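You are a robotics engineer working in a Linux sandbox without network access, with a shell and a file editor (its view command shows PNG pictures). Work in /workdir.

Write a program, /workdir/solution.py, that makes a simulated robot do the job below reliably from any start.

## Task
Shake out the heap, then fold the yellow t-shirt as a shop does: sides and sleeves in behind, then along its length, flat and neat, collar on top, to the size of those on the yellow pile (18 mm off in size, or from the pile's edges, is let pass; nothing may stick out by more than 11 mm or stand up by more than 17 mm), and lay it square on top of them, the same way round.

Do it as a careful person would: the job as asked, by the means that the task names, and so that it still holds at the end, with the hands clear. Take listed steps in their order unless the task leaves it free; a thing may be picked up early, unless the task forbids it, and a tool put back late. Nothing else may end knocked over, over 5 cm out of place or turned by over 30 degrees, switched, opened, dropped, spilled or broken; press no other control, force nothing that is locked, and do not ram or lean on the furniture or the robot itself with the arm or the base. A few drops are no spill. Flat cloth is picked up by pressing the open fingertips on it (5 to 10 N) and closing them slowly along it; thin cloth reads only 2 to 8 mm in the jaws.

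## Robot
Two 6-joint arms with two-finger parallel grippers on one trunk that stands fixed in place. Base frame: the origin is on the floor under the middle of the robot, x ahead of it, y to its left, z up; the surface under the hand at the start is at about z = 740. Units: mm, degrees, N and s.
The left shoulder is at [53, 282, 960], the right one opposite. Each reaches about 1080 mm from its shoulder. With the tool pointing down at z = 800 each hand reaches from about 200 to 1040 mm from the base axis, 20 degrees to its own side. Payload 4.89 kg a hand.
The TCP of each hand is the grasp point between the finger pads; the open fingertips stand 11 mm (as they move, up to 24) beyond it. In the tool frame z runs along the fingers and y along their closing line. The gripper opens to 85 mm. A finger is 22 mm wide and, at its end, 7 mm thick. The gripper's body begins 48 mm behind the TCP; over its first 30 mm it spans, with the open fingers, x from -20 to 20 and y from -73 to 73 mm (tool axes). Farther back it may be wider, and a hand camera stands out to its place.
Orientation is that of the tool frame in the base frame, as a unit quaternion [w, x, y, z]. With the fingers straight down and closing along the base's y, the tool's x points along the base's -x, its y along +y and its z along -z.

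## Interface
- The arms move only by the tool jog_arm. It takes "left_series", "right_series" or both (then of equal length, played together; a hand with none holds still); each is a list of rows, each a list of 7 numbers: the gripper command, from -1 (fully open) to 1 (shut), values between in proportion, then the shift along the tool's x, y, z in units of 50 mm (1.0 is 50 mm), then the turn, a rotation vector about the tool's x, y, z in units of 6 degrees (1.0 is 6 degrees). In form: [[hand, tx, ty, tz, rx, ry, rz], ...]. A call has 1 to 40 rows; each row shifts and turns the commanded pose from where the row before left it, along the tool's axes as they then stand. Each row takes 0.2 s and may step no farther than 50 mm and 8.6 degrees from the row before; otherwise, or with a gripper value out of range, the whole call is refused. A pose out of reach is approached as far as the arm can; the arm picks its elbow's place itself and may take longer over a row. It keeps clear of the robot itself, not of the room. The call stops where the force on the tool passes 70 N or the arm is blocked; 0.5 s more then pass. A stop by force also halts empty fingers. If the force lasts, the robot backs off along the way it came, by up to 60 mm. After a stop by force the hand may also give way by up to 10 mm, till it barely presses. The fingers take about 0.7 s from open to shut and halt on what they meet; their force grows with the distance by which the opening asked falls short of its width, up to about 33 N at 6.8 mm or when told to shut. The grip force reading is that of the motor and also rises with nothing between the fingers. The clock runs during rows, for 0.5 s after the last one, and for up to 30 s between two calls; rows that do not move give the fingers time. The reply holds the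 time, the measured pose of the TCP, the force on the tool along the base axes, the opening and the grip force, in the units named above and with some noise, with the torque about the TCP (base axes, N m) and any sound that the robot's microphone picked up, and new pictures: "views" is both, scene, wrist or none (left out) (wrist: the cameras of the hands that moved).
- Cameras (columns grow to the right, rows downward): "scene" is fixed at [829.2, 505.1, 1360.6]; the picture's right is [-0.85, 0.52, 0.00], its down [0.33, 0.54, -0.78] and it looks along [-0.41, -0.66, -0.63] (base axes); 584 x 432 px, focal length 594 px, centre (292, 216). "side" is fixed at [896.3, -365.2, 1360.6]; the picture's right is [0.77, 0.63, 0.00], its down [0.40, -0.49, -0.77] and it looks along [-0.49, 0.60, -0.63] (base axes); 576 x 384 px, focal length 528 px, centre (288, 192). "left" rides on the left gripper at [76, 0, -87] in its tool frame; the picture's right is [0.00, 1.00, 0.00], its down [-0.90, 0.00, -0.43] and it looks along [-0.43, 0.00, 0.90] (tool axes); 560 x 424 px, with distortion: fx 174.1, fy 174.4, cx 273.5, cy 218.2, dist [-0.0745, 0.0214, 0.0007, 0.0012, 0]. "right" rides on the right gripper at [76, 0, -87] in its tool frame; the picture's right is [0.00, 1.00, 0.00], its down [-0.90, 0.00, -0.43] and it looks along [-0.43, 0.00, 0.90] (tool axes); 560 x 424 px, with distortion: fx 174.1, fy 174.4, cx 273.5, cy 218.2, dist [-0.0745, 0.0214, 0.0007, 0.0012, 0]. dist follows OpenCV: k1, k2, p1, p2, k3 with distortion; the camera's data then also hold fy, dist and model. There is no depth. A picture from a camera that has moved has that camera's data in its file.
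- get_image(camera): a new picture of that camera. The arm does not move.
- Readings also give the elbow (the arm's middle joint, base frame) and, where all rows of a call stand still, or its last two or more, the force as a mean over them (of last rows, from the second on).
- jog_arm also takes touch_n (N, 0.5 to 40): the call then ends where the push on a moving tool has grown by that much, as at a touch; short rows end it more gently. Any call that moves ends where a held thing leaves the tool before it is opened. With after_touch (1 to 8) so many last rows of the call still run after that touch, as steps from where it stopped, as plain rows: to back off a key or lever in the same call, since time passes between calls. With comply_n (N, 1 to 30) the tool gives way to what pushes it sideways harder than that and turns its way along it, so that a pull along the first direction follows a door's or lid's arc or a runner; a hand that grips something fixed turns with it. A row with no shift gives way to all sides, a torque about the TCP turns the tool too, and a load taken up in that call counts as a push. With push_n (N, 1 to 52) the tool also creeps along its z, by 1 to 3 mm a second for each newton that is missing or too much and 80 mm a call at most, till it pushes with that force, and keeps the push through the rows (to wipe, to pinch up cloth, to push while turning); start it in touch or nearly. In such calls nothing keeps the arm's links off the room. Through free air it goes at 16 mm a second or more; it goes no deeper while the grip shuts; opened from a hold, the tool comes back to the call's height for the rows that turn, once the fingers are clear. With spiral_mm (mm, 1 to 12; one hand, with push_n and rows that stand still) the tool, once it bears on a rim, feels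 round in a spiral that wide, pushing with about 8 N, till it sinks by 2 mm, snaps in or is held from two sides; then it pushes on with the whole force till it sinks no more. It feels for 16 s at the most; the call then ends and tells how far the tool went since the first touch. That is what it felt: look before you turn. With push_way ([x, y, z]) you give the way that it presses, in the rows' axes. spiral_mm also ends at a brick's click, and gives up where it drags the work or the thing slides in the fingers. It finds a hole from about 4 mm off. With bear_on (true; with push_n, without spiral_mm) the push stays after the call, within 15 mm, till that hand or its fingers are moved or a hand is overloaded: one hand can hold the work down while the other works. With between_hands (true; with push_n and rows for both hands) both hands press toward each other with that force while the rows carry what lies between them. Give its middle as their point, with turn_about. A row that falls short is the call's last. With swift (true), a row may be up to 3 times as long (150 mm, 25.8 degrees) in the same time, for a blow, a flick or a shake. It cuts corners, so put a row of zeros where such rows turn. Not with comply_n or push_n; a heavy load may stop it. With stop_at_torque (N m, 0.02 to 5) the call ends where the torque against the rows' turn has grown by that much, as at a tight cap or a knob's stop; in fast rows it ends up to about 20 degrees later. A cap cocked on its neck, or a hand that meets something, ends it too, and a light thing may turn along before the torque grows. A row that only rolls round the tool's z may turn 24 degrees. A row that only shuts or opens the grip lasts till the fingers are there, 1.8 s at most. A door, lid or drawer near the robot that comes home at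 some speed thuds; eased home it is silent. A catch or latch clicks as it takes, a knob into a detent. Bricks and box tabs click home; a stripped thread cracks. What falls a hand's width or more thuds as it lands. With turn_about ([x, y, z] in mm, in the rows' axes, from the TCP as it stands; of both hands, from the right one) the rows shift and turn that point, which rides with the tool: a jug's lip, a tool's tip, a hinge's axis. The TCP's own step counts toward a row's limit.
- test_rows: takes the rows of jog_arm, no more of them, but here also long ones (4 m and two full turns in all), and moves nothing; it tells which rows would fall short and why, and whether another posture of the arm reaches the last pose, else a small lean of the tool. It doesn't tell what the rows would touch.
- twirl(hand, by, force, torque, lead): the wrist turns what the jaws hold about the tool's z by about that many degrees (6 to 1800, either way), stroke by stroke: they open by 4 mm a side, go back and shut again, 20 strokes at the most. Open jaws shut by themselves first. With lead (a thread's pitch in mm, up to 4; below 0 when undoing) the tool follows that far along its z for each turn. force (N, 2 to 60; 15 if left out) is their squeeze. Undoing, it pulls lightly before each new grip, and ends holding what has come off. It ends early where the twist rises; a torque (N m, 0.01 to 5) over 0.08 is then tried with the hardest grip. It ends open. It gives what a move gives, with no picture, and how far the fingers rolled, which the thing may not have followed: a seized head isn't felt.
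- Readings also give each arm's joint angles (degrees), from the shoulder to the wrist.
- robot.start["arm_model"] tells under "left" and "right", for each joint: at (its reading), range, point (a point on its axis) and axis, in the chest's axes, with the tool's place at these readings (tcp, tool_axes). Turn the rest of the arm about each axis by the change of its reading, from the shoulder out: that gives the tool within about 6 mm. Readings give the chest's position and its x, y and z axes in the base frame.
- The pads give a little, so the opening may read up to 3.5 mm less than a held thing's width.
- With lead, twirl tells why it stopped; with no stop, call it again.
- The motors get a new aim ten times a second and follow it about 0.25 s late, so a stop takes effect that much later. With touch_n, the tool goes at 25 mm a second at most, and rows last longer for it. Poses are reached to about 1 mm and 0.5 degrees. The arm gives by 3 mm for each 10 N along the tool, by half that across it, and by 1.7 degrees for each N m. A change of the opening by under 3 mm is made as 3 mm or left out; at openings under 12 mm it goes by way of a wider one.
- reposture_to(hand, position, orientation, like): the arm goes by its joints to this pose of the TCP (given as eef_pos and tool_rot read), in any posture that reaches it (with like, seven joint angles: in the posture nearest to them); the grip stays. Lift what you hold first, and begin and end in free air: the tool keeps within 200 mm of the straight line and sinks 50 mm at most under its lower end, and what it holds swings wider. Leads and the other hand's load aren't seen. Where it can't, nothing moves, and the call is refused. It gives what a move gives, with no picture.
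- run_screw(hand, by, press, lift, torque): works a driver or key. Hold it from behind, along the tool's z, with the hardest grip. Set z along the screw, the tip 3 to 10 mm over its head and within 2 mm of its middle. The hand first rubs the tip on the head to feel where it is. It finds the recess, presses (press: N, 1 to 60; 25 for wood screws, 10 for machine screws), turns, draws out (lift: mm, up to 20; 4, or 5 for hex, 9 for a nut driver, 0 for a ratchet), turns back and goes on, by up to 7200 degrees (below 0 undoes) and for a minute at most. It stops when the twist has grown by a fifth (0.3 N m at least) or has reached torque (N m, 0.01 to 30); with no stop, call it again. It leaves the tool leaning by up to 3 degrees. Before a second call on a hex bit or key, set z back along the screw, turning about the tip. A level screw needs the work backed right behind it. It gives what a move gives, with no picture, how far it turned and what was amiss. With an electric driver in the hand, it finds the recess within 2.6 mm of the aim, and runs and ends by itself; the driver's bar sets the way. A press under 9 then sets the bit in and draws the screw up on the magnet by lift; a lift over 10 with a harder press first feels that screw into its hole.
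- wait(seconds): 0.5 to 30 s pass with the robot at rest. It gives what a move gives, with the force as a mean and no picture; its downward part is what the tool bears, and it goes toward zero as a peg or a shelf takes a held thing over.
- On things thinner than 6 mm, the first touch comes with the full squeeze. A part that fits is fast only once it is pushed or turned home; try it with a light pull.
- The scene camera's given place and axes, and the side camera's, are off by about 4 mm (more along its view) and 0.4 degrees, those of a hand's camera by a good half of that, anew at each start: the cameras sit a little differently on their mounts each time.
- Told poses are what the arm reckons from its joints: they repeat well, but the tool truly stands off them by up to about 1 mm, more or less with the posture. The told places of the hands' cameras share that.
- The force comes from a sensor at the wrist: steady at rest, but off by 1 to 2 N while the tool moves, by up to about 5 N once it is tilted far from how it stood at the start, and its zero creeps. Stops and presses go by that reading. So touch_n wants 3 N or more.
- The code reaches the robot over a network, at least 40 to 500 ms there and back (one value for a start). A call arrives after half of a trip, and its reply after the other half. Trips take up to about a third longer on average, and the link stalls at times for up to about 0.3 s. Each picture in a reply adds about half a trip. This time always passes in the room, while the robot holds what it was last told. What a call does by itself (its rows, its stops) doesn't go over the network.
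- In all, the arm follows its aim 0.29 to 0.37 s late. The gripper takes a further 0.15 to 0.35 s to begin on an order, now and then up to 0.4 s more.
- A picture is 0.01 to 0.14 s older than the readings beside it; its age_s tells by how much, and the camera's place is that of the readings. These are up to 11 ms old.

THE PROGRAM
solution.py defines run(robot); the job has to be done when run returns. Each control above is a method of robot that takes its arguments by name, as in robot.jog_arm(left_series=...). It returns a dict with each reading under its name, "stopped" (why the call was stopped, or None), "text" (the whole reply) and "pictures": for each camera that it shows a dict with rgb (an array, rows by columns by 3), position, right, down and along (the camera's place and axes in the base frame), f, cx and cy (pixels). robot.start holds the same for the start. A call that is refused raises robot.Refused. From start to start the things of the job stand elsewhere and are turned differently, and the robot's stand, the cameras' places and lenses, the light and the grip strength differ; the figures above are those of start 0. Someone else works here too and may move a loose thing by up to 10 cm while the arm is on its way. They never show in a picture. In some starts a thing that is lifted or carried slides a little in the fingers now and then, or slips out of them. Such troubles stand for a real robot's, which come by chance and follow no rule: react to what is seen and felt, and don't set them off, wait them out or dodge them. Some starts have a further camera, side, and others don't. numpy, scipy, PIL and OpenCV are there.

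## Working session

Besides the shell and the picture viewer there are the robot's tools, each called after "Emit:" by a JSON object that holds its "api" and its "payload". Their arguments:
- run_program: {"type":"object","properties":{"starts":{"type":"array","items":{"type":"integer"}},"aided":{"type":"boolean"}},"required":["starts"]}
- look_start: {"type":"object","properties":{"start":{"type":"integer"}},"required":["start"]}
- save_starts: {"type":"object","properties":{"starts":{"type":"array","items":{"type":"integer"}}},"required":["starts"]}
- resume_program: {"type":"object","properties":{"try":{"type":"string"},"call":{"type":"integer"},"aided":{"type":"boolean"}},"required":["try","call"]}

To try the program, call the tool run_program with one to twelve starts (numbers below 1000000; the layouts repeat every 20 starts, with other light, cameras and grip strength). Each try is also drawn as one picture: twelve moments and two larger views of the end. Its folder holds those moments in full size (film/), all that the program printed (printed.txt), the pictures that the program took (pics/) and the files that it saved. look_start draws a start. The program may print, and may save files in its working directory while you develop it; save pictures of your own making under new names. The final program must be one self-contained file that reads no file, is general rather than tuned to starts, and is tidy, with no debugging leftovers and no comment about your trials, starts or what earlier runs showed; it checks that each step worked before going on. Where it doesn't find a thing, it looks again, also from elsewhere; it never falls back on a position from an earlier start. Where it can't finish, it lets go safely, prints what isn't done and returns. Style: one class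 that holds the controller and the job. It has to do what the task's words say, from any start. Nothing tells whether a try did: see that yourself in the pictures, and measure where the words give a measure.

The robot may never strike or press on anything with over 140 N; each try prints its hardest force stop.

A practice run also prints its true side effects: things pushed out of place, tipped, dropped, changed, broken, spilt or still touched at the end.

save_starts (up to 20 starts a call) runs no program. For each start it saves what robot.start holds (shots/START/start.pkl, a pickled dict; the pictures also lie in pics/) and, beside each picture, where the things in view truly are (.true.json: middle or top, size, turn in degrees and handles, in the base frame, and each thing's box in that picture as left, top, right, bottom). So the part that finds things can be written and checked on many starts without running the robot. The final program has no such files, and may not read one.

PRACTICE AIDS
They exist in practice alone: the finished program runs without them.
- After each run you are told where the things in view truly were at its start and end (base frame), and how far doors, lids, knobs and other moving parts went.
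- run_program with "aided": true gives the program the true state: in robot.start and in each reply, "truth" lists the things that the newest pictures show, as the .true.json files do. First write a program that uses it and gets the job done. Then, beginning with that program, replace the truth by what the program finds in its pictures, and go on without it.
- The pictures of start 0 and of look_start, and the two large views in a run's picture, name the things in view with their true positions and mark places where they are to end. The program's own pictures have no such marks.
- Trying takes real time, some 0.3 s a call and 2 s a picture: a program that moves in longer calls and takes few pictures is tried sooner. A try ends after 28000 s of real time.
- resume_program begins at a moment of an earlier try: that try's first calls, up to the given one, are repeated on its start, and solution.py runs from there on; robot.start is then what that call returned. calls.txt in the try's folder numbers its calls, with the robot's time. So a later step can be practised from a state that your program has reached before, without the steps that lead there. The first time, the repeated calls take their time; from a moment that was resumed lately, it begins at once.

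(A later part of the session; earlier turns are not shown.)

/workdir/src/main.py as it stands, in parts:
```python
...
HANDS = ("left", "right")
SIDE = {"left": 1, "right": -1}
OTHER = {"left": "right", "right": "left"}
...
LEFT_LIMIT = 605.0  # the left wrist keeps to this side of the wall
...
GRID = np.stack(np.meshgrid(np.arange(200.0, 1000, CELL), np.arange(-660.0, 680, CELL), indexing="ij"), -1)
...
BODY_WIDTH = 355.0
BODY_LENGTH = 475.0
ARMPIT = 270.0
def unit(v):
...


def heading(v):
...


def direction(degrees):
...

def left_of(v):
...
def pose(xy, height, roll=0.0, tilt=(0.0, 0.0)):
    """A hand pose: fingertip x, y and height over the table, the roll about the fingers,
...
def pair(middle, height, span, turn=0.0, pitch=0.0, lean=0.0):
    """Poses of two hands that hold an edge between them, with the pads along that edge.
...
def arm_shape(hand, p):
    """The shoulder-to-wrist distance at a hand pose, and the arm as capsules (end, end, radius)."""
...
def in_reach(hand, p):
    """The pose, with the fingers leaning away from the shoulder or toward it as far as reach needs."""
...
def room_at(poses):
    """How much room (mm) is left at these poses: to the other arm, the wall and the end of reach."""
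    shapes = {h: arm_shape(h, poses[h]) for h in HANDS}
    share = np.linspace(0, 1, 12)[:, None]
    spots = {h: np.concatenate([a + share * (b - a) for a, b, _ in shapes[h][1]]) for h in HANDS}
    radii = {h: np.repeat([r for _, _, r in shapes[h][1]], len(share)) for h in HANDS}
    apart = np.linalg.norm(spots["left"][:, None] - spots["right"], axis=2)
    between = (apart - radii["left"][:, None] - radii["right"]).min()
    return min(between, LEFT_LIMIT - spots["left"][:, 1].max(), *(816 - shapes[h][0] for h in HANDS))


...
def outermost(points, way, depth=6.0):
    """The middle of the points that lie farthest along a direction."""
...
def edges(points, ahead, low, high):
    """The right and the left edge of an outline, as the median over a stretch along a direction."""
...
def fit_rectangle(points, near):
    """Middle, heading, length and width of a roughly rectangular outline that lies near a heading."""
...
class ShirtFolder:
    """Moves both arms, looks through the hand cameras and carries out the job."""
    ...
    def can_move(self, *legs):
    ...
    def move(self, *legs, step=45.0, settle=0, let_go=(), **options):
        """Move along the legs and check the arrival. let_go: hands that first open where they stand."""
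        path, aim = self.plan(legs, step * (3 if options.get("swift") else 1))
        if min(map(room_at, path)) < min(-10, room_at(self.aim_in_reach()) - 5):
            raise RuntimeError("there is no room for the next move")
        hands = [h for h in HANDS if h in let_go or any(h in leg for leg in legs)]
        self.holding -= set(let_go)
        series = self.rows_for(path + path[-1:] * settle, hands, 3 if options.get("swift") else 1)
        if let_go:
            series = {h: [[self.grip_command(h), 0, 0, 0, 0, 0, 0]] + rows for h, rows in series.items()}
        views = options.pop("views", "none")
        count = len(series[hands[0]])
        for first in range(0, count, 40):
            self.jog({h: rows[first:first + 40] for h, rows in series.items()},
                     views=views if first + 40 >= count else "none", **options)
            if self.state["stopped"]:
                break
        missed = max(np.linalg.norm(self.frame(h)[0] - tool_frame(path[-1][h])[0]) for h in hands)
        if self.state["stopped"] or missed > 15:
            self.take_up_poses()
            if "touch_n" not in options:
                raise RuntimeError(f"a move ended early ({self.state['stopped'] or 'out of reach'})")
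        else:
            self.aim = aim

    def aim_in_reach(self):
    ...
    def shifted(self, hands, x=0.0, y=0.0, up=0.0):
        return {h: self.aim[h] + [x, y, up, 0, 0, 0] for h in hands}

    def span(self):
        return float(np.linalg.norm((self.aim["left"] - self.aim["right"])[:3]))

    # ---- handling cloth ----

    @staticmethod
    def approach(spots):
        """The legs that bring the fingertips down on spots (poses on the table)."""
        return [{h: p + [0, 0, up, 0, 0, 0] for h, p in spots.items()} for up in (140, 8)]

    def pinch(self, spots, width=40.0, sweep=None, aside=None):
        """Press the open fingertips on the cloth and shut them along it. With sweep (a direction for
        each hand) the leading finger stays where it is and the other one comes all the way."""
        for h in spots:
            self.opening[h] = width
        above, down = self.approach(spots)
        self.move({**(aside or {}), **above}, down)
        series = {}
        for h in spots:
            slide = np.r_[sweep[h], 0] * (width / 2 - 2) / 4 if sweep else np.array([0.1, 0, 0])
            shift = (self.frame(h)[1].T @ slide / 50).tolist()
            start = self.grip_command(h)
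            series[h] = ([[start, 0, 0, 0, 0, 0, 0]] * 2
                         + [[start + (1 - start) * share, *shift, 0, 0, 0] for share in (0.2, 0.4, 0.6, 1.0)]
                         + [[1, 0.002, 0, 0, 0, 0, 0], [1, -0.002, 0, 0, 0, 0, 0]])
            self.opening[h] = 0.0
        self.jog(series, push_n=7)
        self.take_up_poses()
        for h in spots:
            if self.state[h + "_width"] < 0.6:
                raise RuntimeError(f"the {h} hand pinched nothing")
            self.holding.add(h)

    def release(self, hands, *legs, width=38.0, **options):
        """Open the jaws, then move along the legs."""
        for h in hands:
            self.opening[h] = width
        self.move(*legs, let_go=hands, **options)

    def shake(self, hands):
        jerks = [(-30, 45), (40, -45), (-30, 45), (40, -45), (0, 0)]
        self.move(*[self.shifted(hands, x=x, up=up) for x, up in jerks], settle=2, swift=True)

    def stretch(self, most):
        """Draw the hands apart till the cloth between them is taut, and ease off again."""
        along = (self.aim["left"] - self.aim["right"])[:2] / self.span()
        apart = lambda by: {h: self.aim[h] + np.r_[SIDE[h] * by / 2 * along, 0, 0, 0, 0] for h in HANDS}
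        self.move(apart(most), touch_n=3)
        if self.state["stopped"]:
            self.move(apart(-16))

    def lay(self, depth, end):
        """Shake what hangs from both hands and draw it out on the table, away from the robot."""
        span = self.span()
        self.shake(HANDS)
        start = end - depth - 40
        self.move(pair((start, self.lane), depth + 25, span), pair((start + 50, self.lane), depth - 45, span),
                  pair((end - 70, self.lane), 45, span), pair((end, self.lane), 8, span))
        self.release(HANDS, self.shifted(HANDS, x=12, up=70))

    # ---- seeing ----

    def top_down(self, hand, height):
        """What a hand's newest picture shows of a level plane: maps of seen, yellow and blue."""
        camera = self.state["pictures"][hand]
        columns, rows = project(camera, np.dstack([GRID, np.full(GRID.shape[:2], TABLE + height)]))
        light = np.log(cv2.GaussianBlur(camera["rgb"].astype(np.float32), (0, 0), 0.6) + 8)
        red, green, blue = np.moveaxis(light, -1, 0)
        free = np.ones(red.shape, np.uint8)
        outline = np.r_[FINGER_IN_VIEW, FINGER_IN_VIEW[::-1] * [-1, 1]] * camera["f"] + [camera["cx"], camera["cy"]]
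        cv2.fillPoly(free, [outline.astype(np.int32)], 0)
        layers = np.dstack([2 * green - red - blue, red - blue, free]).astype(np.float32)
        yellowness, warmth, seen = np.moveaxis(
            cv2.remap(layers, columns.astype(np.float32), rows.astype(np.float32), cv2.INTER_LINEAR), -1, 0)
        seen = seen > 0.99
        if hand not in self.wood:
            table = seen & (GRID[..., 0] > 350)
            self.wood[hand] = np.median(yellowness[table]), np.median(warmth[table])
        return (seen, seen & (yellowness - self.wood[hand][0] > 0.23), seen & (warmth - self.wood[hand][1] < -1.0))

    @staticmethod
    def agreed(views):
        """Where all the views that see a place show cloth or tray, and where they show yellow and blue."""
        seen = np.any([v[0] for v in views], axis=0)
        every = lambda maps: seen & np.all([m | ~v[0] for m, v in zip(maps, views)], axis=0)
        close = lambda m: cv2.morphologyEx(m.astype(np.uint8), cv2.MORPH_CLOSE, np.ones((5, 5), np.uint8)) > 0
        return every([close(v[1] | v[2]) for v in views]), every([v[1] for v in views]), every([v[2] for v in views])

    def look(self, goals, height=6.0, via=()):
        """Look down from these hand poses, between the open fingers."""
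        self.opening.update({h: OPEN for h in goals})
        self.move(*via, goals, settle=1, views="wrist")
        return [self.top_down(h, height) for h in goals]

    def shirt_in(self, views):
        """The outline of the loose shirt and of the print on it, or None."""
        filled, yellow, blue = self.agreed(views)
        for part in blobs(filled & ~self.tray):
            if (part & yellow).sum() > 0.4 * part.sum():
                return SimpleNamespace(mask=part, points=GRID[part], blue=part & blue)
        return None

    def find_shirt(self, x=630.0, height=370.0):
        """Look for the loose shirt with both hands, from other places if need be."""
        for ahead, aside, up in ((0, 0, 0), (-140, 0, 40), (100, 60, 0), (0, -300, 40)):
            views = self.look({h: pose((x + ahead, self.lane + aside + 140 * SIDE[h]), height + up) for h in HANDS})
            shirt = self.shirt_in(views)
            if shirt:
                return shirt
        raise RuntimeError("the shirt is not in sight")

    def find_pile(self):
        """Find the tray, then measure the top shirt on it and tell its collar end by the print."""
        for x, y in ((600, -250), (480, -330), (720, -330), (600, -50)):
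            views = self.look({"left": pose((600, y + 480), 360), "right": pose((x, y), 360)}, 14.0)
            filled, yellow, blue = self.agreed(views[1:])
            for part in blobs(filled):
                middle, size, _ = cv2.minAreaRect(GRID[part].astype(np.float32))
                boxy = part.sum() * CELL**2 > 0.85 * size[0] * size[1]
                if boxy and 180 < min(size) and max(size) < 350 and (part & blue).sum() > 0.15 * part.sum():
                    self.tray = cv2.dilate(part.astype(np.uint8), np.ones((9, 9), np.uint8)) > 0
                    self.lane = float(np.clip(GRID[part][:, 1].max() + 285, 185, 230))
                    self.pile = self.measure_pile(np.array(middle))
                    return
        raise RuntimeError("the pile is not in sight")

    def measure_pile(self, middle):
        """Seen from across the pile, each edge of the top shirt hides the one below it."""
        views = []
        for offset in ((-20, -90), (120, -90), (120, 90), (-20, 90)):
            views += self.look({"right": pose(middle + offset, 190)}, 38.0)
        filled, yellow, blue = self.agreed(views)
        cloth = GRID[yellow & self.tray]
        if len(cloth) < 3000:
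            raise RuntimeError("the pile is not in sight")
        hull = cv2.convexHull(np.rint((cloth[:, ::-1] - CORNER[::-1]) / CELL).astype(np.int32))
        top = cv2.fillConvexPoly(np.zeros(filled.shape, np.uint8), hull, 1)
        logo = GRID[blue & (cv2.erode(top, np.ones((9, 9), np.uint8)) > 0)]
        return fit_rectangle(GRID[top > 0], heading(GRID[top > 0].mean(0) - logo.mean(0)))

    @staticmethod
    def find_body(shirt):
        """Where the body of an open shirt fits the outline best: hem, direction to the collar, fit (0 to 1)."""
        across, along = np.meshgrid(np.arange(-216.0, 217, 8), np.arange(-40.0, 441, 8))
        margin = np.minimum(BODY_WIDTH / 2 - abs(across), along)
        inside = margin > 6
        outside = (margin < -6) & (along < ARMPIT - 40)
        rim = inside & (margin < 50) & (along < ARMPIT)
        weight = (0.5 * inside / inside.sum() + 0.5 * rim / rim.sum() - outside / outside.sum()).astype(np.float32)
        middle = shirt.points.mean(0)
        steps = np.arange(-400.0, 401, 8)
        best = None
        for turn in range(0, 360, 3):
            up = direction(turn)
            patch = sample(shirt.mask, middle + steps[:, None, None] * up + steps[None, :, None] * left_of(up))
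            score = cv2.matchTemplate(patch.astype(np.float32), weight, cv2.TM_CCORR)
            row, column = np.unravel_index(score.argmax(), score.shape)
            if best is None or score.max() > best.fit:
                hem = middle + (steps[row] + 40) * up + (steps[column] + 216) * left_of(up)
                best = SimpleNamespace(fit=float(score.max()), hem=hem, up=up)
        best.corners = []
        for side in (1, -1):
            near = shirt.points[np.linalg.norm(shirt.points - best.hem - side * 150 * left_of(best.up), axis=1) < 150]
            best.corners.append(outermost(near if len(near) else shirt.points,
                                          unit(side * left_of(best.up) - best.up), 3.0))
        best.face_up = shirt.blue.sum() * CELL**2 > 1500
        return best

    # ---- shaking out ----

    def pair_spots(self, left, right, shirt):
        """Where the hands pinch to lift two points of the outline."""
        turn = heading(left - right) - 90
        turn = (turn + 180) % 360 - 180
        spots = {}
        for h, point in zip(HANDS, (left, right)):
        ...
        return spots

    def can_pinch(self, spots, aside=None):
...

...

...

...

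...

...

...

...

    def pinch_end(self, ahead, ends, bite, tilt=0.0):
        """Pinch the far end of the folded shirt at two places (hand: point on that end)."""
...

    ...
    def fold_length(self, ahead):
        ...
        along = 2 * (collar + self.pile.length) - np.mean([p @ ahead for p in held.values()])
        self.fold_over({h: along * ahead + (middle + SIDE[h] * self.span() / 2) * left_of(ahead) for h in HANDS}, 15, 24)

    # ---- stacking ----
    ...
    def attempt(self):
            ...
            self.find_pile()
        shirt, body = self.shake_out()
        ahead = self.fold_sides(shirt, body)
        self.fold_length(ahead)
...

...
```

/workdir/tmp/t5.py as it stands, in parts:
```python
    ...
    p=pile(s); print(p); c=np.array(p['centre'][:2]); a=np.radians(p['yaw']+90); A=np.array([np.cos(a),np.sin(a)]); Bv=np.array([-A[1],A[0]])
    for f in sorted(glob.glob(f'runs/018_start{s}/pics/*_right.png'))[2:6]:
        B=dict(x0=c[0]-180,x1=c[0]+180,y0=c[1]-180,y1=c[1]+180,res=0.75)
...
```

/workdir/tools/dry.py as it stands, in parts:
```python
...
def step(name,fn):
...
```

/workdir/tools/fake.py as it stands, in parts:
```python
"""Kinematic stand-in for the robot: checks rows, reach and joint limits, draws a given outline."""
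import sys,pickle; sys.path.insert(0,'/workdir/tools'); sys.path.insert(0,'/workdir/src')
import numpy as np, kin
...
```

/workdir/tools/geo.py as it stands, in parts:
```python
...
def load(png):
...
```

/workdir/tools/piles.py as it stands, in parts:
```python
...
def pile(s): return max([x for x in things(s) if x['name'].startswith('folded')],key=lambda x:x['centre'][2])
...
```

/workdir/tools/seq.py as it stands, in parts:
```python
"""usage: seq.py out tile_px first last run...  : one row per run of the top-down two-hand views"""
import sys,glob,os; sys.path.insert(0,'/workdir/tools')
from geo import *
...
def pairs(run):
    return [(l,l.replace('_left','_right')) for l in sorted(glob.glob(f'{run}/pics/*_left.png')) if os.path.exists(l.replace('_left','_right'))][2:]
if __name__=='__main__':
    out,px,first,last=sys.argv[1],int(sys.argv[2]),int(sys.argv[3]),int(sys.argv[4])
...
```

View /workdir/tmp/m.png

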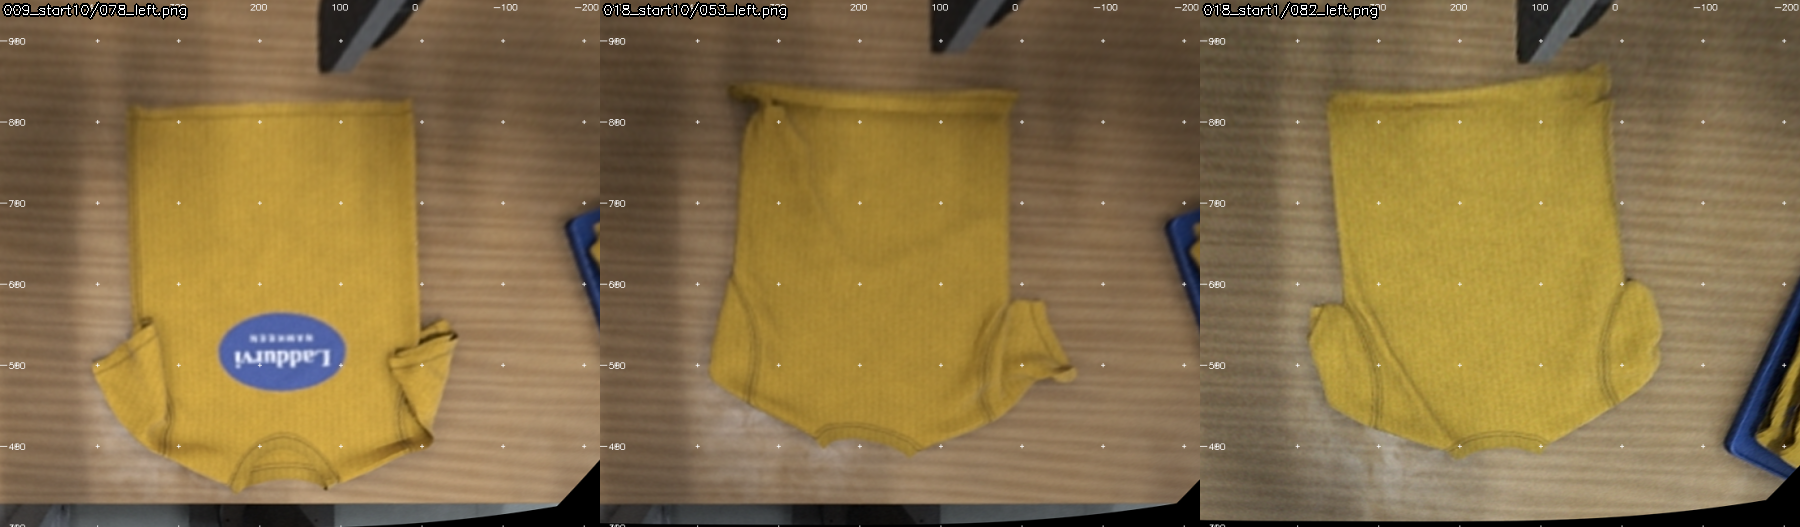

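```bash
cd /workdir && sed -n '/def pinch/,/^def look/p' dev/base.py | head -110; diff <(cat dev/base.py) runs/009_start10/solution.py | grep '^>' | head -50
```

```text
    def pinch(self, spots, width=40.0, force=7.0, lift=60):
        """spots: hand -> (xy, R)."""
        g = 1 - width / 42.5
        tip = 22.0
        self.go(**{h: [([*xy, TABLE + tip + lift], R, g), ([*xy, TABLE + tip + 6],)] for h, (xy, R) in spots.items()}, step=40)
        self.log("above")
        rows = [[g, 0, 0, 0, 0, 0, 0]] * 2 + [[g + (1 - g) * k / 5, 0.002 * (-1) ** k, 0, 0, 0, 0, 0] for k in range(1, 6)] + [[1, 0.002, 0, 0, 0, 0, 0]]
        self.last = self.robot.jog_arm(**{h + "_series": rows for h in spots}, push_n=force, views="wrist")
        for h in spots:
            self.grip[h] = 1.0
        self.log("pinched")

    def shirt(self):
        r = self.robot.get_image(camera="scene")
        t = [t for t in r["truth"] if t["name"] == "yellow t-shirt"]
        return t[0] if t else None


SGN = {"left": 1, "right": -1}
OTHER = {"left": "right", "right": "left"}


def side(h, pitch=75, roll=0, yaw=70):
    return tool(-SGN[h] * yaw, pitch, roll)


def unit(v):
    v = np.asarray(v, float)
    return v / np.linalg.norm(v)


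def about(axis, deg):
    return Rot.from_rotvec(unit(axis) * np.radians(deg)).as_matrix()


def jaws(out, near_roll=0):
    """Tool down, closing along out (xy), roll nearest to near_roll."""
    a = np.degrees(np.arctan2(out[1], out[0])) - 90
    a = (a - near_roll + 90) % 180 - 90 + near_roll
    return tool(0, 0, a)


def edge_pinch(b, spots, width=32.0, force=7.0, lift=50, bite=None, views="wrist"):
    """spots: hand -> (edge xy, outward unit xy, R). The inner finger stays, the outer sweeps."""
    g = 1 - width / 42.5
    bite = width - 2 if bite is None else bite
    way = {}
    for h, (e, out, R) in spots.items():
        c = np.asarray(e) - np.asarray(out) * (bite - width / 2)
        way[h] = [([*c, TABLE + 23 + lift], R, g), ([*c, TABLE + 23 + 6],)]
    b.go(**way, step=40)
    series = {}
    for h, (e, out, R) in spots.items():
        d = -R.T @ np.r_[out, 0] * (width / 2 - 2) / 4 / 50
        series[h + "_series"] = [[g, 0, 0, 0, 0, 0, 0]] * 2 + [[g + (1 - g) * k, *map(float, d), 0, 0, 0] for k in (0.2, 0.4, 0.6, 1)] + [[1, 0.002, 0, 0, 0, 0, 0], [1, -0.002, 0, 0, 0, 0, 0]]
        b.grip[h] = 1.0
    b.last = b.robot.jog_arm(**series, push_n=force, views=views)
    b.log("pinched")


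def fold_over(b, goals, tilt=50, pitch={}, rise=0.8, n=12, end_z=776, open_w=24, views="both"):
    """goals: hand -> fingertip xy at the end."""
    paths, back = {}, {}
    for h, q in goals.items():
        p0, R0 = b.pos(h), b.ori(h)
        t0 = p0 + 23 * R0[:, 2]
        d = np.r_[q, 0] - np.r_[t0[:2], 0]
        r = np.linalg.norm(d) / 2
        ax = np.cross([0, 0, 1], d)
        paths[h] = []
        for k in range(1, n + 1):
            a = np.pi * k / n
            R = rot("y", -pitch.get(h, 0) * min(1, 2 * k / n)) @ about(ax, tilt * k / n) @ R0
            t = t0 + d * (1 - np.cos(a)) / 2 + [0, 0, rise * r * np.sin(a) + (end_z - 23 * np.cos(np.radians(tilt)) - t0[2]) * min(1, 2 * k / n)]
            paths[h].append((t - 23 * R[:, 2], R, 1.0))
        back[h] = [(paths[h][-1][0] - 25 * R[:, 2] + 8 * unit(d),), (paths[h][-1][0] - 60 * R[:, 2] + [0, 0, 40],)]
    b.play(paths, views=views); b.log("over")
    b.go(**{h: (None, None, 1 - open_w / 42.5) for h in goals}); b.log("open")
    b.go(**back, step=20); b.log("back")


def look(b, c=180):
> def run(robot):
>     b = Base(robot)
>     b.go(left=([420, 330, 900], tool(0, 0, -90), 0), right=([420, 50, 900], tool(0, 0, 90), 0))
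>     b.pinch({"left": (np.array([413, 325]), tool(0, 0, -100)), "right": (np.array([414, 32]), tool(0, 0, 100))})
>     d = np.linalg.norm(b.pos("left") - b.pos("right")) + 4; c = 170
>     def both(x, z, p=0, r=90):
>         return ([x, c + d / 2, z], tool(0, p, -r)), ([x, c - d / 2, z], tool(0, p, r))
>     def seq(*w):
>         w = [both(*a) for a in w]
>         return dict(left=[a[0] for a in w], right=[a[1] for a in w])
>     b.go(**seq((460, 920, 0, 150), (600, 1240, 10, 150)), views="both", hold=1)
>     b.log("up"); print(b.truth())
>     pl, pr = b.pos("left"), b.pos("right")
>     s = [[0, 0, 0], [-70, 0, 40], [0, 0, -10], [-70, 0, 40], [0, 0, -10], [0, 0, 0], [0, 0, 0], [0, 0, 0]]
>     b.play({"left": [(pl + a, b.ori("left"), 1) for a in s], "right": [(pr + a, b.ori("right"), 1) for a in s]}, swift=True, views="both"); b.log("shaken"); print(b.truth())
>     b.go(**seq((880, 1210, 50, 150), (820, 1140, 35, 150), (560, 890, 0, 150)), views="both"); b.log("half"); print(b.truth())
>     b.go(**seq((470, 800, 0, 130), (410, 770, 0, 100)), views="both"); b.log("laid"); print(b.truth())
>     b.go(left=(None, None, 0.4), right=(None, None, 0.4), views="wrist")
>     b.go(left=[(b.pos("left") + [-15, 0, 60],), ([620, 330, 1120], tool(), -1)], right=[(b.pos("right") + [-15, 0, 60],), ([620, 50, 1120], tool(), -1)], views="both"); b.log("look"); print(b.truth())
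```

```bash
cd /workdir && cat > tmp/t4.py <<'E'
import sys; sys.path.insert(0,'/workdir/src')
from main import *
def between(poses):
    shapes = {h: arm_shape(h, poses[h]) for h in HANDS}
    share = np.linspace(0, 1, 12)[:, None]
    spots = {h: np.concatenate([a + share * (b - a) for a, b, _ in shapes[h][1]]) for h in HANDS}
    radii = {h: np.repeat([r for _, _, r in shapes[h][1]], len(share)) for h in HANDS}
    d = np.linalg.norm(spots["left"][:, None] - spots["right"], axis=2)- radii["left"][:, None] - radii["right"]
    i,j=np.unravel_index(d.argmin(),d.shape); return round(d.min()),i//12,j//12
def room(l,r):
    P={'left':in_reach('left',l),'right':in_reach('right',r)}
    return between(P),P['right'][4:].round().tolist()
if __name__=='__main__':
 for lane in (140,185,230):
  print('lane',lane)
  for lt in ((0,0),(20,0),(-15,0),(0,-10)):
    print(lt,[room(pose((815,lane+150),0,0,lt),pose((495,lane+200),0,0,rt)) for rt in ((0,0),(15,0),(30,0),(45,0),(-20,0))])
E
python3 tmp/t4.py; grep -A0 "take_by_hem" -B3 runs/018_start11/printed.txt | grep find_body | head -2 | cut -c1-200
```

```text
lane 140
(0, 0) [((50, np.int64(0), np.int64(5)), [0.0, 0.0]), ((83, np.int64(3), np.int64(1)), [15.0, 0.0]), ((75, np.int64(3), np.int64(5)), [30.0, 0.0]), ((73, np.int64(3), np.int64(5)), [45.0, 0.0]), ((31, np.int64(0), np.int64(5)), [-18.0, 3.0])]
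(20, 0) [((11, np.int64(0), np.int64(5)), [0.0, 0.0]), ((57, np.int64(0), np.int64(5)), [15.0, 0.0]), ((91, np.int64(3), np.int64(5)), [30.0, 0.0]), ((84, np.int64(3), np.int64(5)), [45.0, 0.0]), ((-24, np.int64(1), np.int64(5)), [-18.0, 3.0])]
(-15, 0) [((54, np.int64(0), np.int64(5)), [0.0, 0.0]), ((44, np.int64(3), np.int64(1)), [15.0, 0.0]), ((40, np.int64(3), np.int64(5)), [30.0, 0.0]), ((48, np.int64(3), np.int64(5)), [45.0, 0.0]), ((45, np.int64(0), np.int64(5)), [-18.0, 3.0])]
(0, -10) [((67, np.int64(0), np.int64(5)), [0.0, 0.0]), ((82, np.int64(3), np.int64(1)), [15.0, 0.0]), ((68, np.int64(3), np.int64(5)), [30.0, 0.0]), ((67, np.int64(3), np.int64(5)), [45.0, 0.0]), ((47, np.int64(1), np.int64(5)), [-18.0, 3.0])]
lane 185
(0, 0) [((42, np.int64(0), np.int64(5)), [0.0, 1.0]), ((80, np.int64(3), np.int64(1)), [15.0, 0.0]), ((74, np.int64(3), np.int64(1)), [30.0, 0.0]), ((86, np.int64(3), np.int64(1)), [45.0, 0.0]), ((53, np.int64(0), np.int64(5)), [-15.0, 10.0])]
(20, 0) [((2, np.int64(0), np.int64(5)), [0.0, 1.0]), ((46, np.int64(0), np.int64(5)), [15.0, 0.0]), ((85, np.int64(3), np.int64(1)), [30.0, 0.0]), ((92, np.int64(3), np.int64(1)), [45.0, 0.0]), ((-10, np.int64(1), np.int64(5)), [-15.0, 10.0])]
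(-15, 0) [((48, np.int64(0), np.int64(5)), [0.0, 1.0]), ((43, np.int64(3), np.int64(1)), [15.0, 0.0]), ((47, np.int64(3), np.int64(1)), [30.0, 0.0]), ((65, np.int64(3), np.int64(5)), [45.0, 0.0]), ((64, np.int64(0), np.int64(5)), [-15.0, 10.0])]
(0, -10) [((58, np.int64(0), np.int64(5)), [0.0, 1.0]), ((76, np.int64(3), np.int64(1)), [15.0, 0.0]), ((70, np.int64(3), np.int64(1)), [30.0, 0.0]), ((79, np.int64(3), np.int64(5)), [45.0, 0.0]), ((68, np.int64(1), np.int64(5)), [-15.0, 10.0])]
lane 230
(0, 0) [((65, np.int64(0), np.int64(5)), [4.0, 8.0]), ((82, np.int64(3), np.int64(1)), [16.0, 3.0]), ((77, np.int64(3), np.int64(1)), [30.0, 0.0]), ((89, np.int64(3), np.int64(1)), [45.0, 0.0]), ((78, np.int64(0), np.int64(5)), [-11.0, 17.0])]
(20, 0) [((30, np.int64(0), np.int64(5)), [4.0, 8.0]), ((48, np.int64(0), np.int64(5)), [16.0, 3.0]), ((86, np.int64(3), np.int64(1)), [30.0, 0.0]), ((94, np.int64(3), np.int64(1)), [45.0, 0.0]), ((7, np.int64(1), np.int64(5)), [-11.0, 17.0])]
(-15, 0) [((63, np.int64(3), np.int64(1)), [4.0, 8.0]), ((48, np.int64(3), np.int64(1)), [16.0, 3.0]), ((51, np.int64(3), np.int64(1)), [30.0, 0.0]), ((74, np.int64(3), np.int64(1)), [45.0, 0.0]), ((86, np.int64(0), np.int64(5)), [-11.0, 17.0])]
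(0, -10) [((82, np.int64(0), np.int64(5)), [4.0, 8.0]), ((76, np.int64(3), np.int64(1)), [16.0, 3.0]), ((71, np.int64(3), np.int64(1)), [30.0, 0.0]), ((83, np.int64(3), np.int64(1)), [45.0, 0.0]), ((95, np.int64(1), np.int64(5)), [-11.0, 17.0])]
[ 1597 t=140 c37] < find_body {'fit': 0.79, 'hem': [689.0, 400.0], 'up': [-0.1, -0.99], 'corners': [[852.0, 360.0], [583.0, 381.0]], 'face_up': True} w 85.2 85.2 aim [630.0, 325.0, 370.0] [630.0, 45.0
[ 1611 t=150 c40] < find_body {'fit': 0.79, 'hem': [740.0, 389.0], 'up': [-0.26, -0.97], 'corners': [[853.0, 359.0], [612.0, 399.0]], 'face_up': True} w 84.8 84.8 aim [630.0, 325.0, 370.0] [630.0, 45.
```

```bash
cd /workdir && cat > tools/off.py <<'E'
"""Offline: run the program's vision on saved pictures."""
import sys,glob,os; sys.path.insert(0,'/workdir/tools'); sys.path.insert(0,'/workdir/src')
import geo, numpy as np, cv2
from main import *
from seq import pairs
def folder(run):
    f=ShirtFolder.__new__(ShirtFolder); f.wood={}; f.tray=np.zeros(GRID.shape[:2],bool); f.lane=200
    l=sorted(glob.glob(f'{run}/pics/*_left.png')); r=sorted(glob.glob(f'{run}/pics/*_right.png'))
    for h,p in (('left',l[1]),('right',r[1])): view(f,p,h,14)
    return f
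def view(f,p,h,height=6):
    c=geo.load(p); f.state={'pictures':{h:c}}; return f.top_down(h,height)
def shirt(f,l,r,height=6):
    f.tray[:,:int((-110+660)/2)]=True
    return f.shirt_in([view(f,l,'left',height),view(f,r,'right',height)])
E
cat > tmp/t6.py <<'E'
import sys; sys.path.insert(0,'/workdir/tools')
from off import *
def measure(shirt, body):
    ahead=-body.up; P=shirt.points
    for _ in range(2):
        along=P@ahead; hem=along.max(); 
        collar=P[along<along.min()+28].mean(0)
        low=(hem-130)*ahead+edges(P,ahead,hem-210,hem-50).mean()*left_of(ahead)
        ahead=unit(low-collar)
    along=P@ahead; mid=collar@left_of(ahead); hem=along.max()
    ends=[-edges(P,left_of(ahead),mid+a,mid+b)[0] for a,b in ((-150,-110),(-30,30),(110,150))]
    e1=edges(P,ahead,hem-220,hem-180)-mid; e2=edges(P,ahead,hem-80,hem-40)-mid
    sl=edges(P,ahead,along.min()+110,along.min()+150)-mid
    return 'turn %.0f'%heading(ahead),'len',(np.array(ends)-along.min()).round(),'w200',e1.round(),'w60',e2.round(),'sleeve',sl.round(),'hem',round(np.linalg.norm(body.corners[0]-body.corners[1]))
for s in range(12):
    run=f'runs/018_start{s}'; f=folder(run)
    for l,r in pairs(run):
        sh=shirt(f,l,r); b=f.find_body(sh)
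        if b.up[0]<-0.9 and b.fit>0.75: print(s,l[-12:-9],round(b.fit,2),*measure(sh,b))
E
python3 tmp/t6.py
```

```text
0 088 0.87 turn 7 len [446. 443. 452.] w200 [-161.  174.] w60 [-151.  157.] sleeve [-179.  204.] hem 310
0 099 0.93 turn 5 len [436. 458. 459.] w200 [-164.  179.] w60 [-161.  158.] sleeve [-192.  221.] hem 309
0 110 0.93 turn 7 len [447. 452. 462.] w200 [-160.  179.] w60 [-167.  161.] sleeve [-180.  223.] hem 326
1 071 0.85 turn 6 len [445. 464. 485.] w200 [-157.  160.] w60 [-164.  151.] sleeve [-195.  214.] hem 295
1 082 0.97 turn 7 len [468. 455. 466.] w200 [-172.  174.] w60 [-176.  171.] sleeve [-203.  218.] hem 336
1 088 0.77 turn 2 len [476. 454. 442.] w200 [-160.  107.] w60 [-156.  184.] sleeve [-201.   97.] hem 334
3 073 0.96 turn 6 len [457. 467. 483.] w200 [-167.  176.] w60 [-170.  160.] sleeve [-198.  217.] hem 330
4 073 0.98 turn 3 len [467. 475. 484.] w200 [-170.  176.] w60 [-163.  169.] sleeve [-183.  206.] hem 315
4 085 0.98 turn 3 len [467. 473. 479.] w200 [-172.  178.] w60 [-169.  171.] sleeve [-186.  210.] hem 320
4 096 0.98 turn 4 len [460. 466. 480.] w200 [-172.  178.] w60 [-174.  173.] sleeve [-187.  212.] hem 334
4 102 0.76 turn -3 len [453. 464. 456.] w200 [-151.  111.] w60 [-141.  201.] sleeve [-187.   97.] hem 328
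5 072 0.84 turn 3 len [435. 440. 451.] w200 [-148.  160.] w60 [-164.  162.] sleeve [-164.  224.] hem 326
5 084 0.97 turn 2 len [439. 440. 441.] w200 [-177.  173.] w60 [-169.  173.] sleeve [-221.  213.] hem 330
5 095 0.93 turn 7 len [447. 460. 469.] w200 [-166.  163.] w60 [-169.  171.] sleeve [-174.  205.] hem 333
6 072 0.83 turn 7 len [437. 430. 446.] w200 [-158.  166.] w60 [-156.  150.] sleeve [-147.  250.] hem 308
6 084 0.89 turn 5 len [426. 436. 444.] w200 [-162.  170.] w60 [-168.  154.] sleeve [-164.  213.] hem 317
6 095 0.95 turn -5 len [438. 457. 450.] w200 [-175.  171.] w60 [-165.  171.] sleeve [-239.  204.] hem 327
6 101 0.76 turn -8 len [443. 459. 447.] w200 [-160.  112.] w60 [-143.  190.] sleeve [-230.  101.] hem 327
7 065 0.85 turn 1 len [423. 439. 451.] w200 [-161.  164.] w60 [-151.  163.] sleeve [-168.  214.] hem 344
7 075 0.85 turn 10 len [395. 445. 463.] w200 [-162.  167.] w60 [-103.  159.] sleeve [-175.  220.] hem 346
7 084 0.84 turn 7 len [404. 414. 436.] w200 [-179.  163.] w60 [-164.  165.] sleeve [-217.  210.] hem 353
7 093 0.86 turn 1 len [415. 419. 417.] w200 [-219.  159.] w60 [-159.  175.] sleeve [-232.  187.] hem 360
7 103 0.84 turn -2 len [417. 412. 399.] w200 [-220.  162.] w60 [-154.  198.] sleeve [-242.  170.] hem 358
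7 111 0.85 turn -1 len [414. 411. 403.] w200 [-214.  156.] w60 [-154.  176.] sleeve [-238.  176.] hem 355
10 053 0.92 turn 6 len [437. 448. 471.] w200 [-161.  179.] w60 [-176.  153.] sleeve [-203.  222.] hem 340
10 060 0.76 turn -2 len [482. 480. 472.] w200 [-148.  112.] w60 [-144.  188.] sleeve [-221.  103.] hem 333
```

```bash
cd /workdir && cp src/main.py dev/main_v1.py && python3 - <<'E'
s=open('src/main.py').read()

s=s.replace('''    return min(between, LEFT_LIMIT - spots["left"][:, 1].max(), *(816 - shapes[h][0] for h in HANDS))''',
'''    return min(between - 20, LEFT_LIMIT - spots["left"][:, 1].max(), *(816 - shapes[h][0] for h in HANDS))''')
s=s.replace("min(-10, room_at(self.aim_in_reach()) - 5)","min(-20, room_at(self.aim_in_reach()) - 5)")

old=s[s.index('    def lay(self, depth, end):'):s.index('    # ---- seeing ----')]
new='''    def lay(self, depth, end, turn=0.0):
        """Draw what hangs from both hands out on the table, away from the robot, and let go."""
        span = self.span()
        at = lambda back, up: pair(np.asarray(end) - back * direction(turn), up, span, turn)
        self.move(at(depth + 40, depth + 25), at(depth - 10, depth - 45), at(70, 45), at(0, 10))
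        self.release(HANDS, at(-32, 11), at(-40, 80), step=35)

'''
s=s.replace(old,new)

old=s[s.index('    # ---- shaking out ----'):s.index('    def pinch_end(self')]
new='''    @staticmethod
    def measure_flat(shirt, body):
        """The axis, collar, hem and width of a shirt that lies open, and how far it is from straight."""
        points, ahead = shirt.points, -body.up
        hull = cv2.approxPolyDP(cv2.convexHull(points.astype(np.float32)), 2.0, True)[:, 0]
        chords = [(a, b) for a, b in zip(hull, np.roll(hull, 1, axis=0))
                  if np.linalg.norm(a - b) > 70 and (body.hem - (a + b) / 2) @ ahead > BODY_LENGTH - 130]
        if not chords:
            return None
        collar = np.mean(min(chords, key=lambda c: abs(unit(c[0] - c[1]) @ ahead)), axis=0)
        hem = (points @ ahead).max()
        low, high = (edges(points, ahead, hem - back - 60, hem - back) for back in (170, 50))
        slant = heading(ahead) + np.degrees((high - low).mean() / 120)
        waist = (hem - 140) * ahead + (low + high).mean() / 2 * left_of(ahead)
        ahead = unit(waist - collar)
        across = collar @ left_of(ahead)
        lengths = [-edges(points, left_of(ahead), across + side - 20, across + side + 20)[0] - collar @ ahead
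                   for side in (-130, 0, 130)]
        return SimpleNamespace(collar=collar, ahead=ahead, lengths=np.array(lengths), widths=np.ptp([low, high], axis=1),
                               slant=(slant - heading(ahead) + 180) % 360 - 180)

    # ---- shaking out ----

    def can_pinch(self, spots, aside=None):
        upright = all(np.linalg.norm(in_reach(h, p)[4:] - p[4:]) < 14 for h, p in spots.items())
        turnable = all(-195 < SIDE[h] * p[3] < 110 for h, p in spots.items())
        above, down = self.approach(spots)
        return upright and turnable and self.can_move({**(aside or {}), **above}, down)

    @staticmethod
    def parked(hand):
        return {hand: pose((560, 440) if hand == "left" else (520, -300), 300)}

    def take_tip(self, shirt, ways, hands, keep_other=False):
        """Pinch the end of the cloth that lies farthest along the first direction that a hand can take."""
        for way in ways:
            for hand in hands:
                roll = (heading(way) + 90 + 40 * SIDE[hand]) % 180 - 90 - 40 * SIDE[hand]
                spots = {hand: pose(outermost(shirt.points, way) - 15 * way, 0, roll)}
                aside = None if keep_other else self.parked(OTHER[hand])
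                if self.can_pinch(spots, aside):
                    self.pinch(spots, width=46, aside=aside)
                    return hand
        raise RuntimeError("the shirt is out of reach")

    def trail(self, hand, end):
        """Shake the shirt by one hand and draw it out, so that its lowest corner ends up farthest behind."""
        roll = self.aim[hand][3]
        self.move({**self.shifted([hand], up=160), **self.parked(OTHER[hand])}, {hand: pose((450, 130), 590, roll)})
        self.shake([hand])
        self.move({hand: pose((335, 130), 555, roll)}, {hand: pose(end, 30, roll)})

    @staticmethod
    def ways_behind(shirt, end):
        far = shirt.points[np.linalg.norm(shirt.points - end, axis=1).argmax()]
        return [direction(heading(far - end) + off) for off in (0, 25, -25, 50, -50)]

    def take_by_far_corners(self, shirt):
        """Whatever state the shirt is in, get two corners that lie far apart and lay it out by them."""
        middle = shirt.points.mean(0)
        ways = sorted((direction(a) for a in range(0, 360, 20)), key=lambda w: -((shirt.points - middle) @ w).max())
        hand = self.take_tip(shirt, ways, HANDS)
        end = np.array([860.0, 130.0])
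        self.trail(hand, end)
        self.release([hand], self.shifted([hand], up=120))
        shirt = self.find_shirt()
        self.take_tip(shirt, self.ways_behind(shirt, end), ["right"])
        end = np.array([890.0, self.lane - 225])
        self.trail("right", end)
        shirt = self.shirt_in(self.look({"left": pose((560, 190), 300)}))
        if not shirt:
            raise RuntimeError("the shirt is not in sight")
        self.take_tip(shirt, self.ways_behind(shirt, end), ["left"], keep_other=True)
        self.lift_pair(380, slack=110)
        self.shake(HANDS)
        self.lay(340, (770, self.lane))
        return [self.aim[h][:2] - [40, 0] for h in HANDS]

    def take_edge(self, shirt, ends, flip, inset=22.0, width=40.0):
        """Pinch two points of the outline, if the hands can. With flip they take them so that the shirt
        turns over when it is laid. Tells which hand took the first point."""
        ahead = direction(heading(ends[0] - ends[1]) - 90)
        hands = HANDS if ((shirt.points.mean(0) - ends[0]) @ ahead > 0) == flip else HANDS[::-1]
        points = dict(zip(hands, ends))
        along = unit(points["left"] - points["right"])
        turn = (heading(along) + 90) % 360 - 180
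        for splay in ((0, 0), (0, 20), (20, 0), (20, 20), (0, -20), (0, 35)):
            spots = {}
            for h, lean in zip(HANDS, splay):
                around = shirt.points[np.linalg.norm(shirt.points - points[h], axis=1) < 50]
                spots[h] = pose(points[h] + inset * unit(around.mean(0) - points[h]), 0, turn - 90 * SIDE[h],
                                -SIDE[h] * lean * along)
            if self.can_pinch(spots):
                self.pinch(spots, width)
                return hands[0]
        return None

    def lift_pair(self, height, slack=0.0):
        """Lift what both hands hold till it hangs in front of the robot."""
        span = self.span()
        middle = (self.aim["left"] + self.aim["right"])[:2] / 2
        turn = (heading(self.aim["left"] - self.aim["right"]) + 90) % 360 - 180
        goal = np.array([500.0, self.lane])
        for lag in (2.0, 1.0, 0.5):
            legs = [self.shifted(HANDS, up=70)] + [
                pair(middle + share * (goal - middle), 70 + share**0.6 * (height - 70), span, turn * (1 - share**lag))
                for share in (0.33, 0.67, 1.0)]
            if self.can_move(*legs):
                break
        self.move(*legs)
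        if slack:
            self.stretch(min(slack, 540 - span))

    def lay_sideways(self, hem_hand):
        """Lay out a shirt that is held by a sleeve and a hem corner so that its hem is within reach."""
        self.lift_pair(550, slack=70)
        self.shake(HANDS)
        if hem_hand == "left":
            self.lay(490, (800, self.lane + 40), 15)
        else:
            self.lay(490, (820, self.lane - 10), -20)

    def take_by_trailing_corner(self, shirt, ends):
        """From a shirt laid out by far corners, take the corner that trails and its neighbour."""
        tip = outermost(shirt.points, np.array([-1.0, 0.0]))
        ends = [outermost(shirt.points[np.linalg.norm(shirt.points - e, axis=1) < 120], unit([0.5, SIDE[h]]))
                for h, e in zip(HANDS, ends)]
        end = min(ends, key=lambda e: np.linalg.norm(e - tip))
        sleeve_trails = (ends[0] + ends[1])[0] / 2 - tip[0] > 280
        hem_hand = self.take_edge(shirt, (end, tip) if sleeve_trails else (tip, end), flip=True)
        if not hem_hand:
            raise RuntimeError("the corners are out of reach")
        self.lay_sideways(hem_hand)

    def take_by_hem(self, shirt, body, flip):
        if not self.take_edge(shirt, body.corners, flip, inset=18, width=33):
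            return False
        self.lift_pair(530, slack=50 if self.span() < BODY_WIDTH - 50 else 0)
        if self.wants_shake(body):
            self.shake(HANDS)
        self.lay(465, (822, self.lane))
        return True

    def wants_shake(self, body):
        return body.fit < 0.9

    def take_by_shoulders(self, shirt, body, flip):
        across = (shirt.points - body.hem) @ left_of(body.up)
        ends = [outermost(shirt.points[abs(across - side * 125) < 25], body.up) for side in (1, -1)]
        if not self.take_edge(shirt, ends, flip, inset=16):
            return False
        self.lift_pair(510, slack=50)
        self.shake(HANDS)
        self.lay(440, (800, self.lane))
        return True

    def take_by_side(self, shirt, body, flip):
        sleeves = shirt.points[(shirt.points - body.hem) @ body.up > ARMPIT + 40]
        for corner, side in zip(body.corners, (1, -1)):
            hem_hand = self.take_edge(shirt, (corner, outermost(sleeves, side * left_of(body.up))), flip)
            if hem_hand:
                self.lay_sideways(hem_hand)
                return True
        return False

    def turn_open_shirt(self, shirt, body):
        """The last laying is by the hem and turns the shirt face down; work toward that."""
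        if body.face_up:
            steps = ((self.take_by_hem, True), (self.take_by_shoulders, False), (self.take_by_side, False),
                     (self.take_by_side, True))
        else:
            steps = ((self.take_by_shoulders, True), (self.take_by_side, True), (self.take_by_hem, False),
                     (self.take_by_side, False))
        return any(step(shirt, body, flip) for step, flip in steps)

    def lies_ready(self, body, flat):
        """Face down, flat and straight, with the collar toward the robot, where the hands can fold it."""
        if not flat or body.face_up or body.fit < 0.88:
            return False
        placed = flat.ahead[0] > 0.97 and abs(body.hem[0] - 835) < 50 and abs(body.hem[1] - self.lane) < 50
        return (placed and flat.lengths.min() > BODY_LENGTH - 40 and np.ptp(flat.lengths) < 30
                and flat.widths.min() > BODY_WIDTH - 28 and abs(flat.slant) < 5)

    def shake_out(self):
        """Work the shirt, step by step, from whatever state it is in till it lies ready to be folded."""
        ends = None
        for _ in range(14):
            shirt = self.find_shirt()
            body = self.find_body(shirt)
            if body.fit > 0.72:
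                flat = self.measure_flat(shirt, body)
                if self.lies_ready(body, flat):
                    return shirt, flat
                if self.turn_open_shirt(shirt, body):
                    ends = None
                    continue
            ends = self.take_by_trailing_corner(shirt, ends) if ends else self.take_by_far_corners(shirt)
        raise RuntimeError("the shirt would not lie flat")

    # ---- folding ----

    def arch(self, goals, tilts, height):
        """The legs that carry pinched points over to the goals, the fingers turning to point back."""
        legs = []
        for angle in np.linspace(0, np.pi, 9)[1:]:
            leg = {}
            for h, goal in goals.items():
                start = self.aim[h]
                way = goal - start[:2]
                up = 0.39 * np.linalg.norm(way) * np.sin(angle) + height * min(1, 2 * angle / np.pi)
                leg[h] = pose(start[:2] + way * (1 - np.cos(angle)) / 2, up, start[3],
                              start[4:] * np.cos(angle / 2)**0.5 - unit(way) * tilts[h] * angle / np.pi)
            legs.append(leg)
        return legs

    def fold_over(self, goals, tilts, height):
        """Carry the pinched edge over to the goals, let go and draw the fingers out beyond it."""
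        onward = {h: unit(goals[h] - self.aim[h][:2]) for h in HANDS}
        self.move(*self.arch(goals, tilts, height), step=35)
        self.release(HANDS, {h: self.aim[h] + np.r_[24 * onward[h], 12, 0, 0, 0] for h in HANDS},
                     {h: self.aim[h] + np.r_[36 * onward[h], 100, 0, 0, 0] for h in HANDS}, width=26, step=30)

    def fold_side(self, shirt, flat, side):
        """Fold a side in, with the right hand at the sleeve and the left one at the hem."""
        outward = side * left_of(flat.ahead)
        along, out = (shirt.points - flat.collar) @ flat.ahead, (shirt.points - flat.collar) @ outward
        sleeve = outermost(shirt.points[(along > 90) & (along < 165)], outward, 8.0)
        hem = flat.lengths[1 + side]
        corner = flat.collar + (hem - 28) * flat.ahead + out[abs(along - hem + 32) < 12].max() * outward
        roll = heading(flat.ahead)
        self.pinch({"left": pose(corner - 13 * outward, 0, roll),
                    "right": pose(sleeve - 14 * outward, 0, roll, 15 * flat.ahead * (side > 0))},
                   width=31, sweep={h: -outward for h in HANDS})
        tilts = {"left": 50, "right": 50 if side > 0 else 20}
        beyond = {"left": 16, "right": 18 if side > 0 else 26}
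        goals = {}
        for h in HANDS:
            held = self.aim[h][:2]
            goals[h] = held - outward * (2 * ((held - flat.collar) @ outward - self.pile.width / 2) + beyond[h])
        self.fold_over(goals, tilts, 20)

    def fold_sides(self, shirt, flat):
        self.fold_side(shirt, flat, 1)
        self.fold_side(self.find_shirt(), flat, -1)
        return flat.ahead

'''
s=s.replace(old,new)
s=s.replace('''left_of(ahead) for h in HANDS}, 15, 24)''','''left_of(ahead) for h in HANDS},
                       dict.fromkeys(HANDS, 15), 24)''')
s=s.replace('''        shirt, body = self.shake_out()
        ahead = self.fold_sides(shirt, body)''','''        ahead = self.fold_sides(*self.shake_out())''')
s=s.replace('''        return fit_rectangle(GRID[top > 0], heading(GRID[top > 0].mean(0) - logo.mean(0)))''',
'''        pile = fit_rectangle(GRID[top > 0], heading(GRID[top > 0].mean(0) - logo.mean(0)))
        # The rounded edges lie in shade and are not seen as yellow.
        pile.middle += 3 * direction(pile.turn)
        pile.length += 10
        pile.width += 4
        return pile''')
open('src/main.py','w').write(s)
E
cat > tmp/t6.py <<'E'
import sys; sys.path.insert(0,'/workdir/tools')
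from off import *
for s in range(12):
    run=f'runs/018_start{s}'; f=folder(run)
    for l,r in pairs(run):
        sh=shirt(f,l,r); b=f.find_body(sh)
        if b.up[0]<-0.9 and b.fit>0.8:
            m=f.measure_flat(sh,b); print(s,l[-12:-9],round(b.fit,2),m and (m.collar.round(),round(heading(m.ahead),1),m.lengths.round(),m.widths.round(),round(m.slant,1)),f.lies_ready(b,m))
E
python3 tmp/t6.py
```

```text
0 088 0.87 (array([404., 161.], dtype=float32), 3.1, array([449., 437., 437.]), array([332., 308.]), np.float64(1.2)) False
0 099 0.93 (array([417., 197.], dtype=float32), -2.3, array([442., 452., 437.]), array([339., 318.]), np.float64(2.1)) False
0 110 0.93 (array([416., 178.], dtype=float32), -0.7, array([449., 443., 437.]), array([337., 326.]), np.float64(-0.0)) False
1 071 0.85 (array([398., 153.], dtype=float32), 5.8, array([441., 461., 483.]), array([316., 311.]), np.float64(-2.6)) False
1 082 0.97 (array([394., 153.], dtype=float32), 5.0, array([468., 450., 458.]), array([345., 347.]), np.float64(0.3)) True
3 073 0.96 (array([378., 170.], dtype=float32), 2.0, array([461., 462., 469.]), array([342., 330.]), np.float64(1.0)) True
4 073 0.98 (array([374., 156.], dtype=float32), 1.9, array([465., 469., 477.]), array([346., 341.]), np.float64(-0.7)) True
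4 085 0.98 (array([383., 161.], dtype=float32), 2.2, array([465., 468., 472.]), array([348., 348.]), np.float64(-1.3)) True
4 096 0.98 (array([386., 150.], dtype=float32), 3.3, array([458., 462., 475.]), array([350., 351.]), np.float64(-1.6)) True
5 072 0.84 (array([404., 166.], dtype=float32), 4.9, array([426., 437., 452.]), array([308., 324.]), np.float64(-5.9)) False
5 084 0.97 (array([408., 169.], dtype=float32), 2.0, array([439., 439., 441.]), array([350., 342.]), np.float64(1.4)) True
5 095 0.93 (array([403.,  78.], dtype=float32), 14.5, array([429., 457., 482.]), array([330., 340.]), np.float64(-5.9)) False
6 072 0.83 (array([401., 156.], dtype=float32), 5.1, array([437., 426., 440.]), array([323., 309.]), np.float64(-1.6)) False
6 084 0.89 (array([413., 179.], dtype=float32), 1.6, array([435., 432., 434.]), array([330., 322.]), np.float64(-0.6)) False
6 095 0.95 (array([414., 221.], dtype=float32), -4.9, array([437., 454., 450.]), array([347., 340.]), np.float64(1.3)) True
7 065 0.85 (array([397., 143.], dtype=float32), 1.9, array([420., 438., 450.]), array([327., 314.]), np.float64(-1.3)) False
7 075 0.85 (array([419.,  91.], dtype=float32), 12.8, array([391., 445., 473.]), array([330., 328.]), np.float64(-5.5)) False
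7 084 0.84 (array([436.,  75.], dtype=float32), 14.6, array([397., 411., 453.]), array([343., 329.]), np.float64(-3.7)) False
7 093 0.86 (array([449.,  69.], dtype=float32), 15.4, array([386., 413., 448.]), array([353., 335.]), np.float64(-2.1)) False
7 103 0.84 (array([447., 175.], dtype=float32), -6.4, array([413., 409., 385.]), array([362., 339.]), np.float64(22.4)) False
7 111 0.85 (array([447., 188.], dtype=float32), -7.4, array([416., 408., 383.]), array([349., 332.]), np.float64(20.9)) False
10 053 0.92 (array([398., 193.], dtype=float32), -2.2, array([446., 439., 445.]), array([337., 327.]), np.float64(-0.2)) False
```

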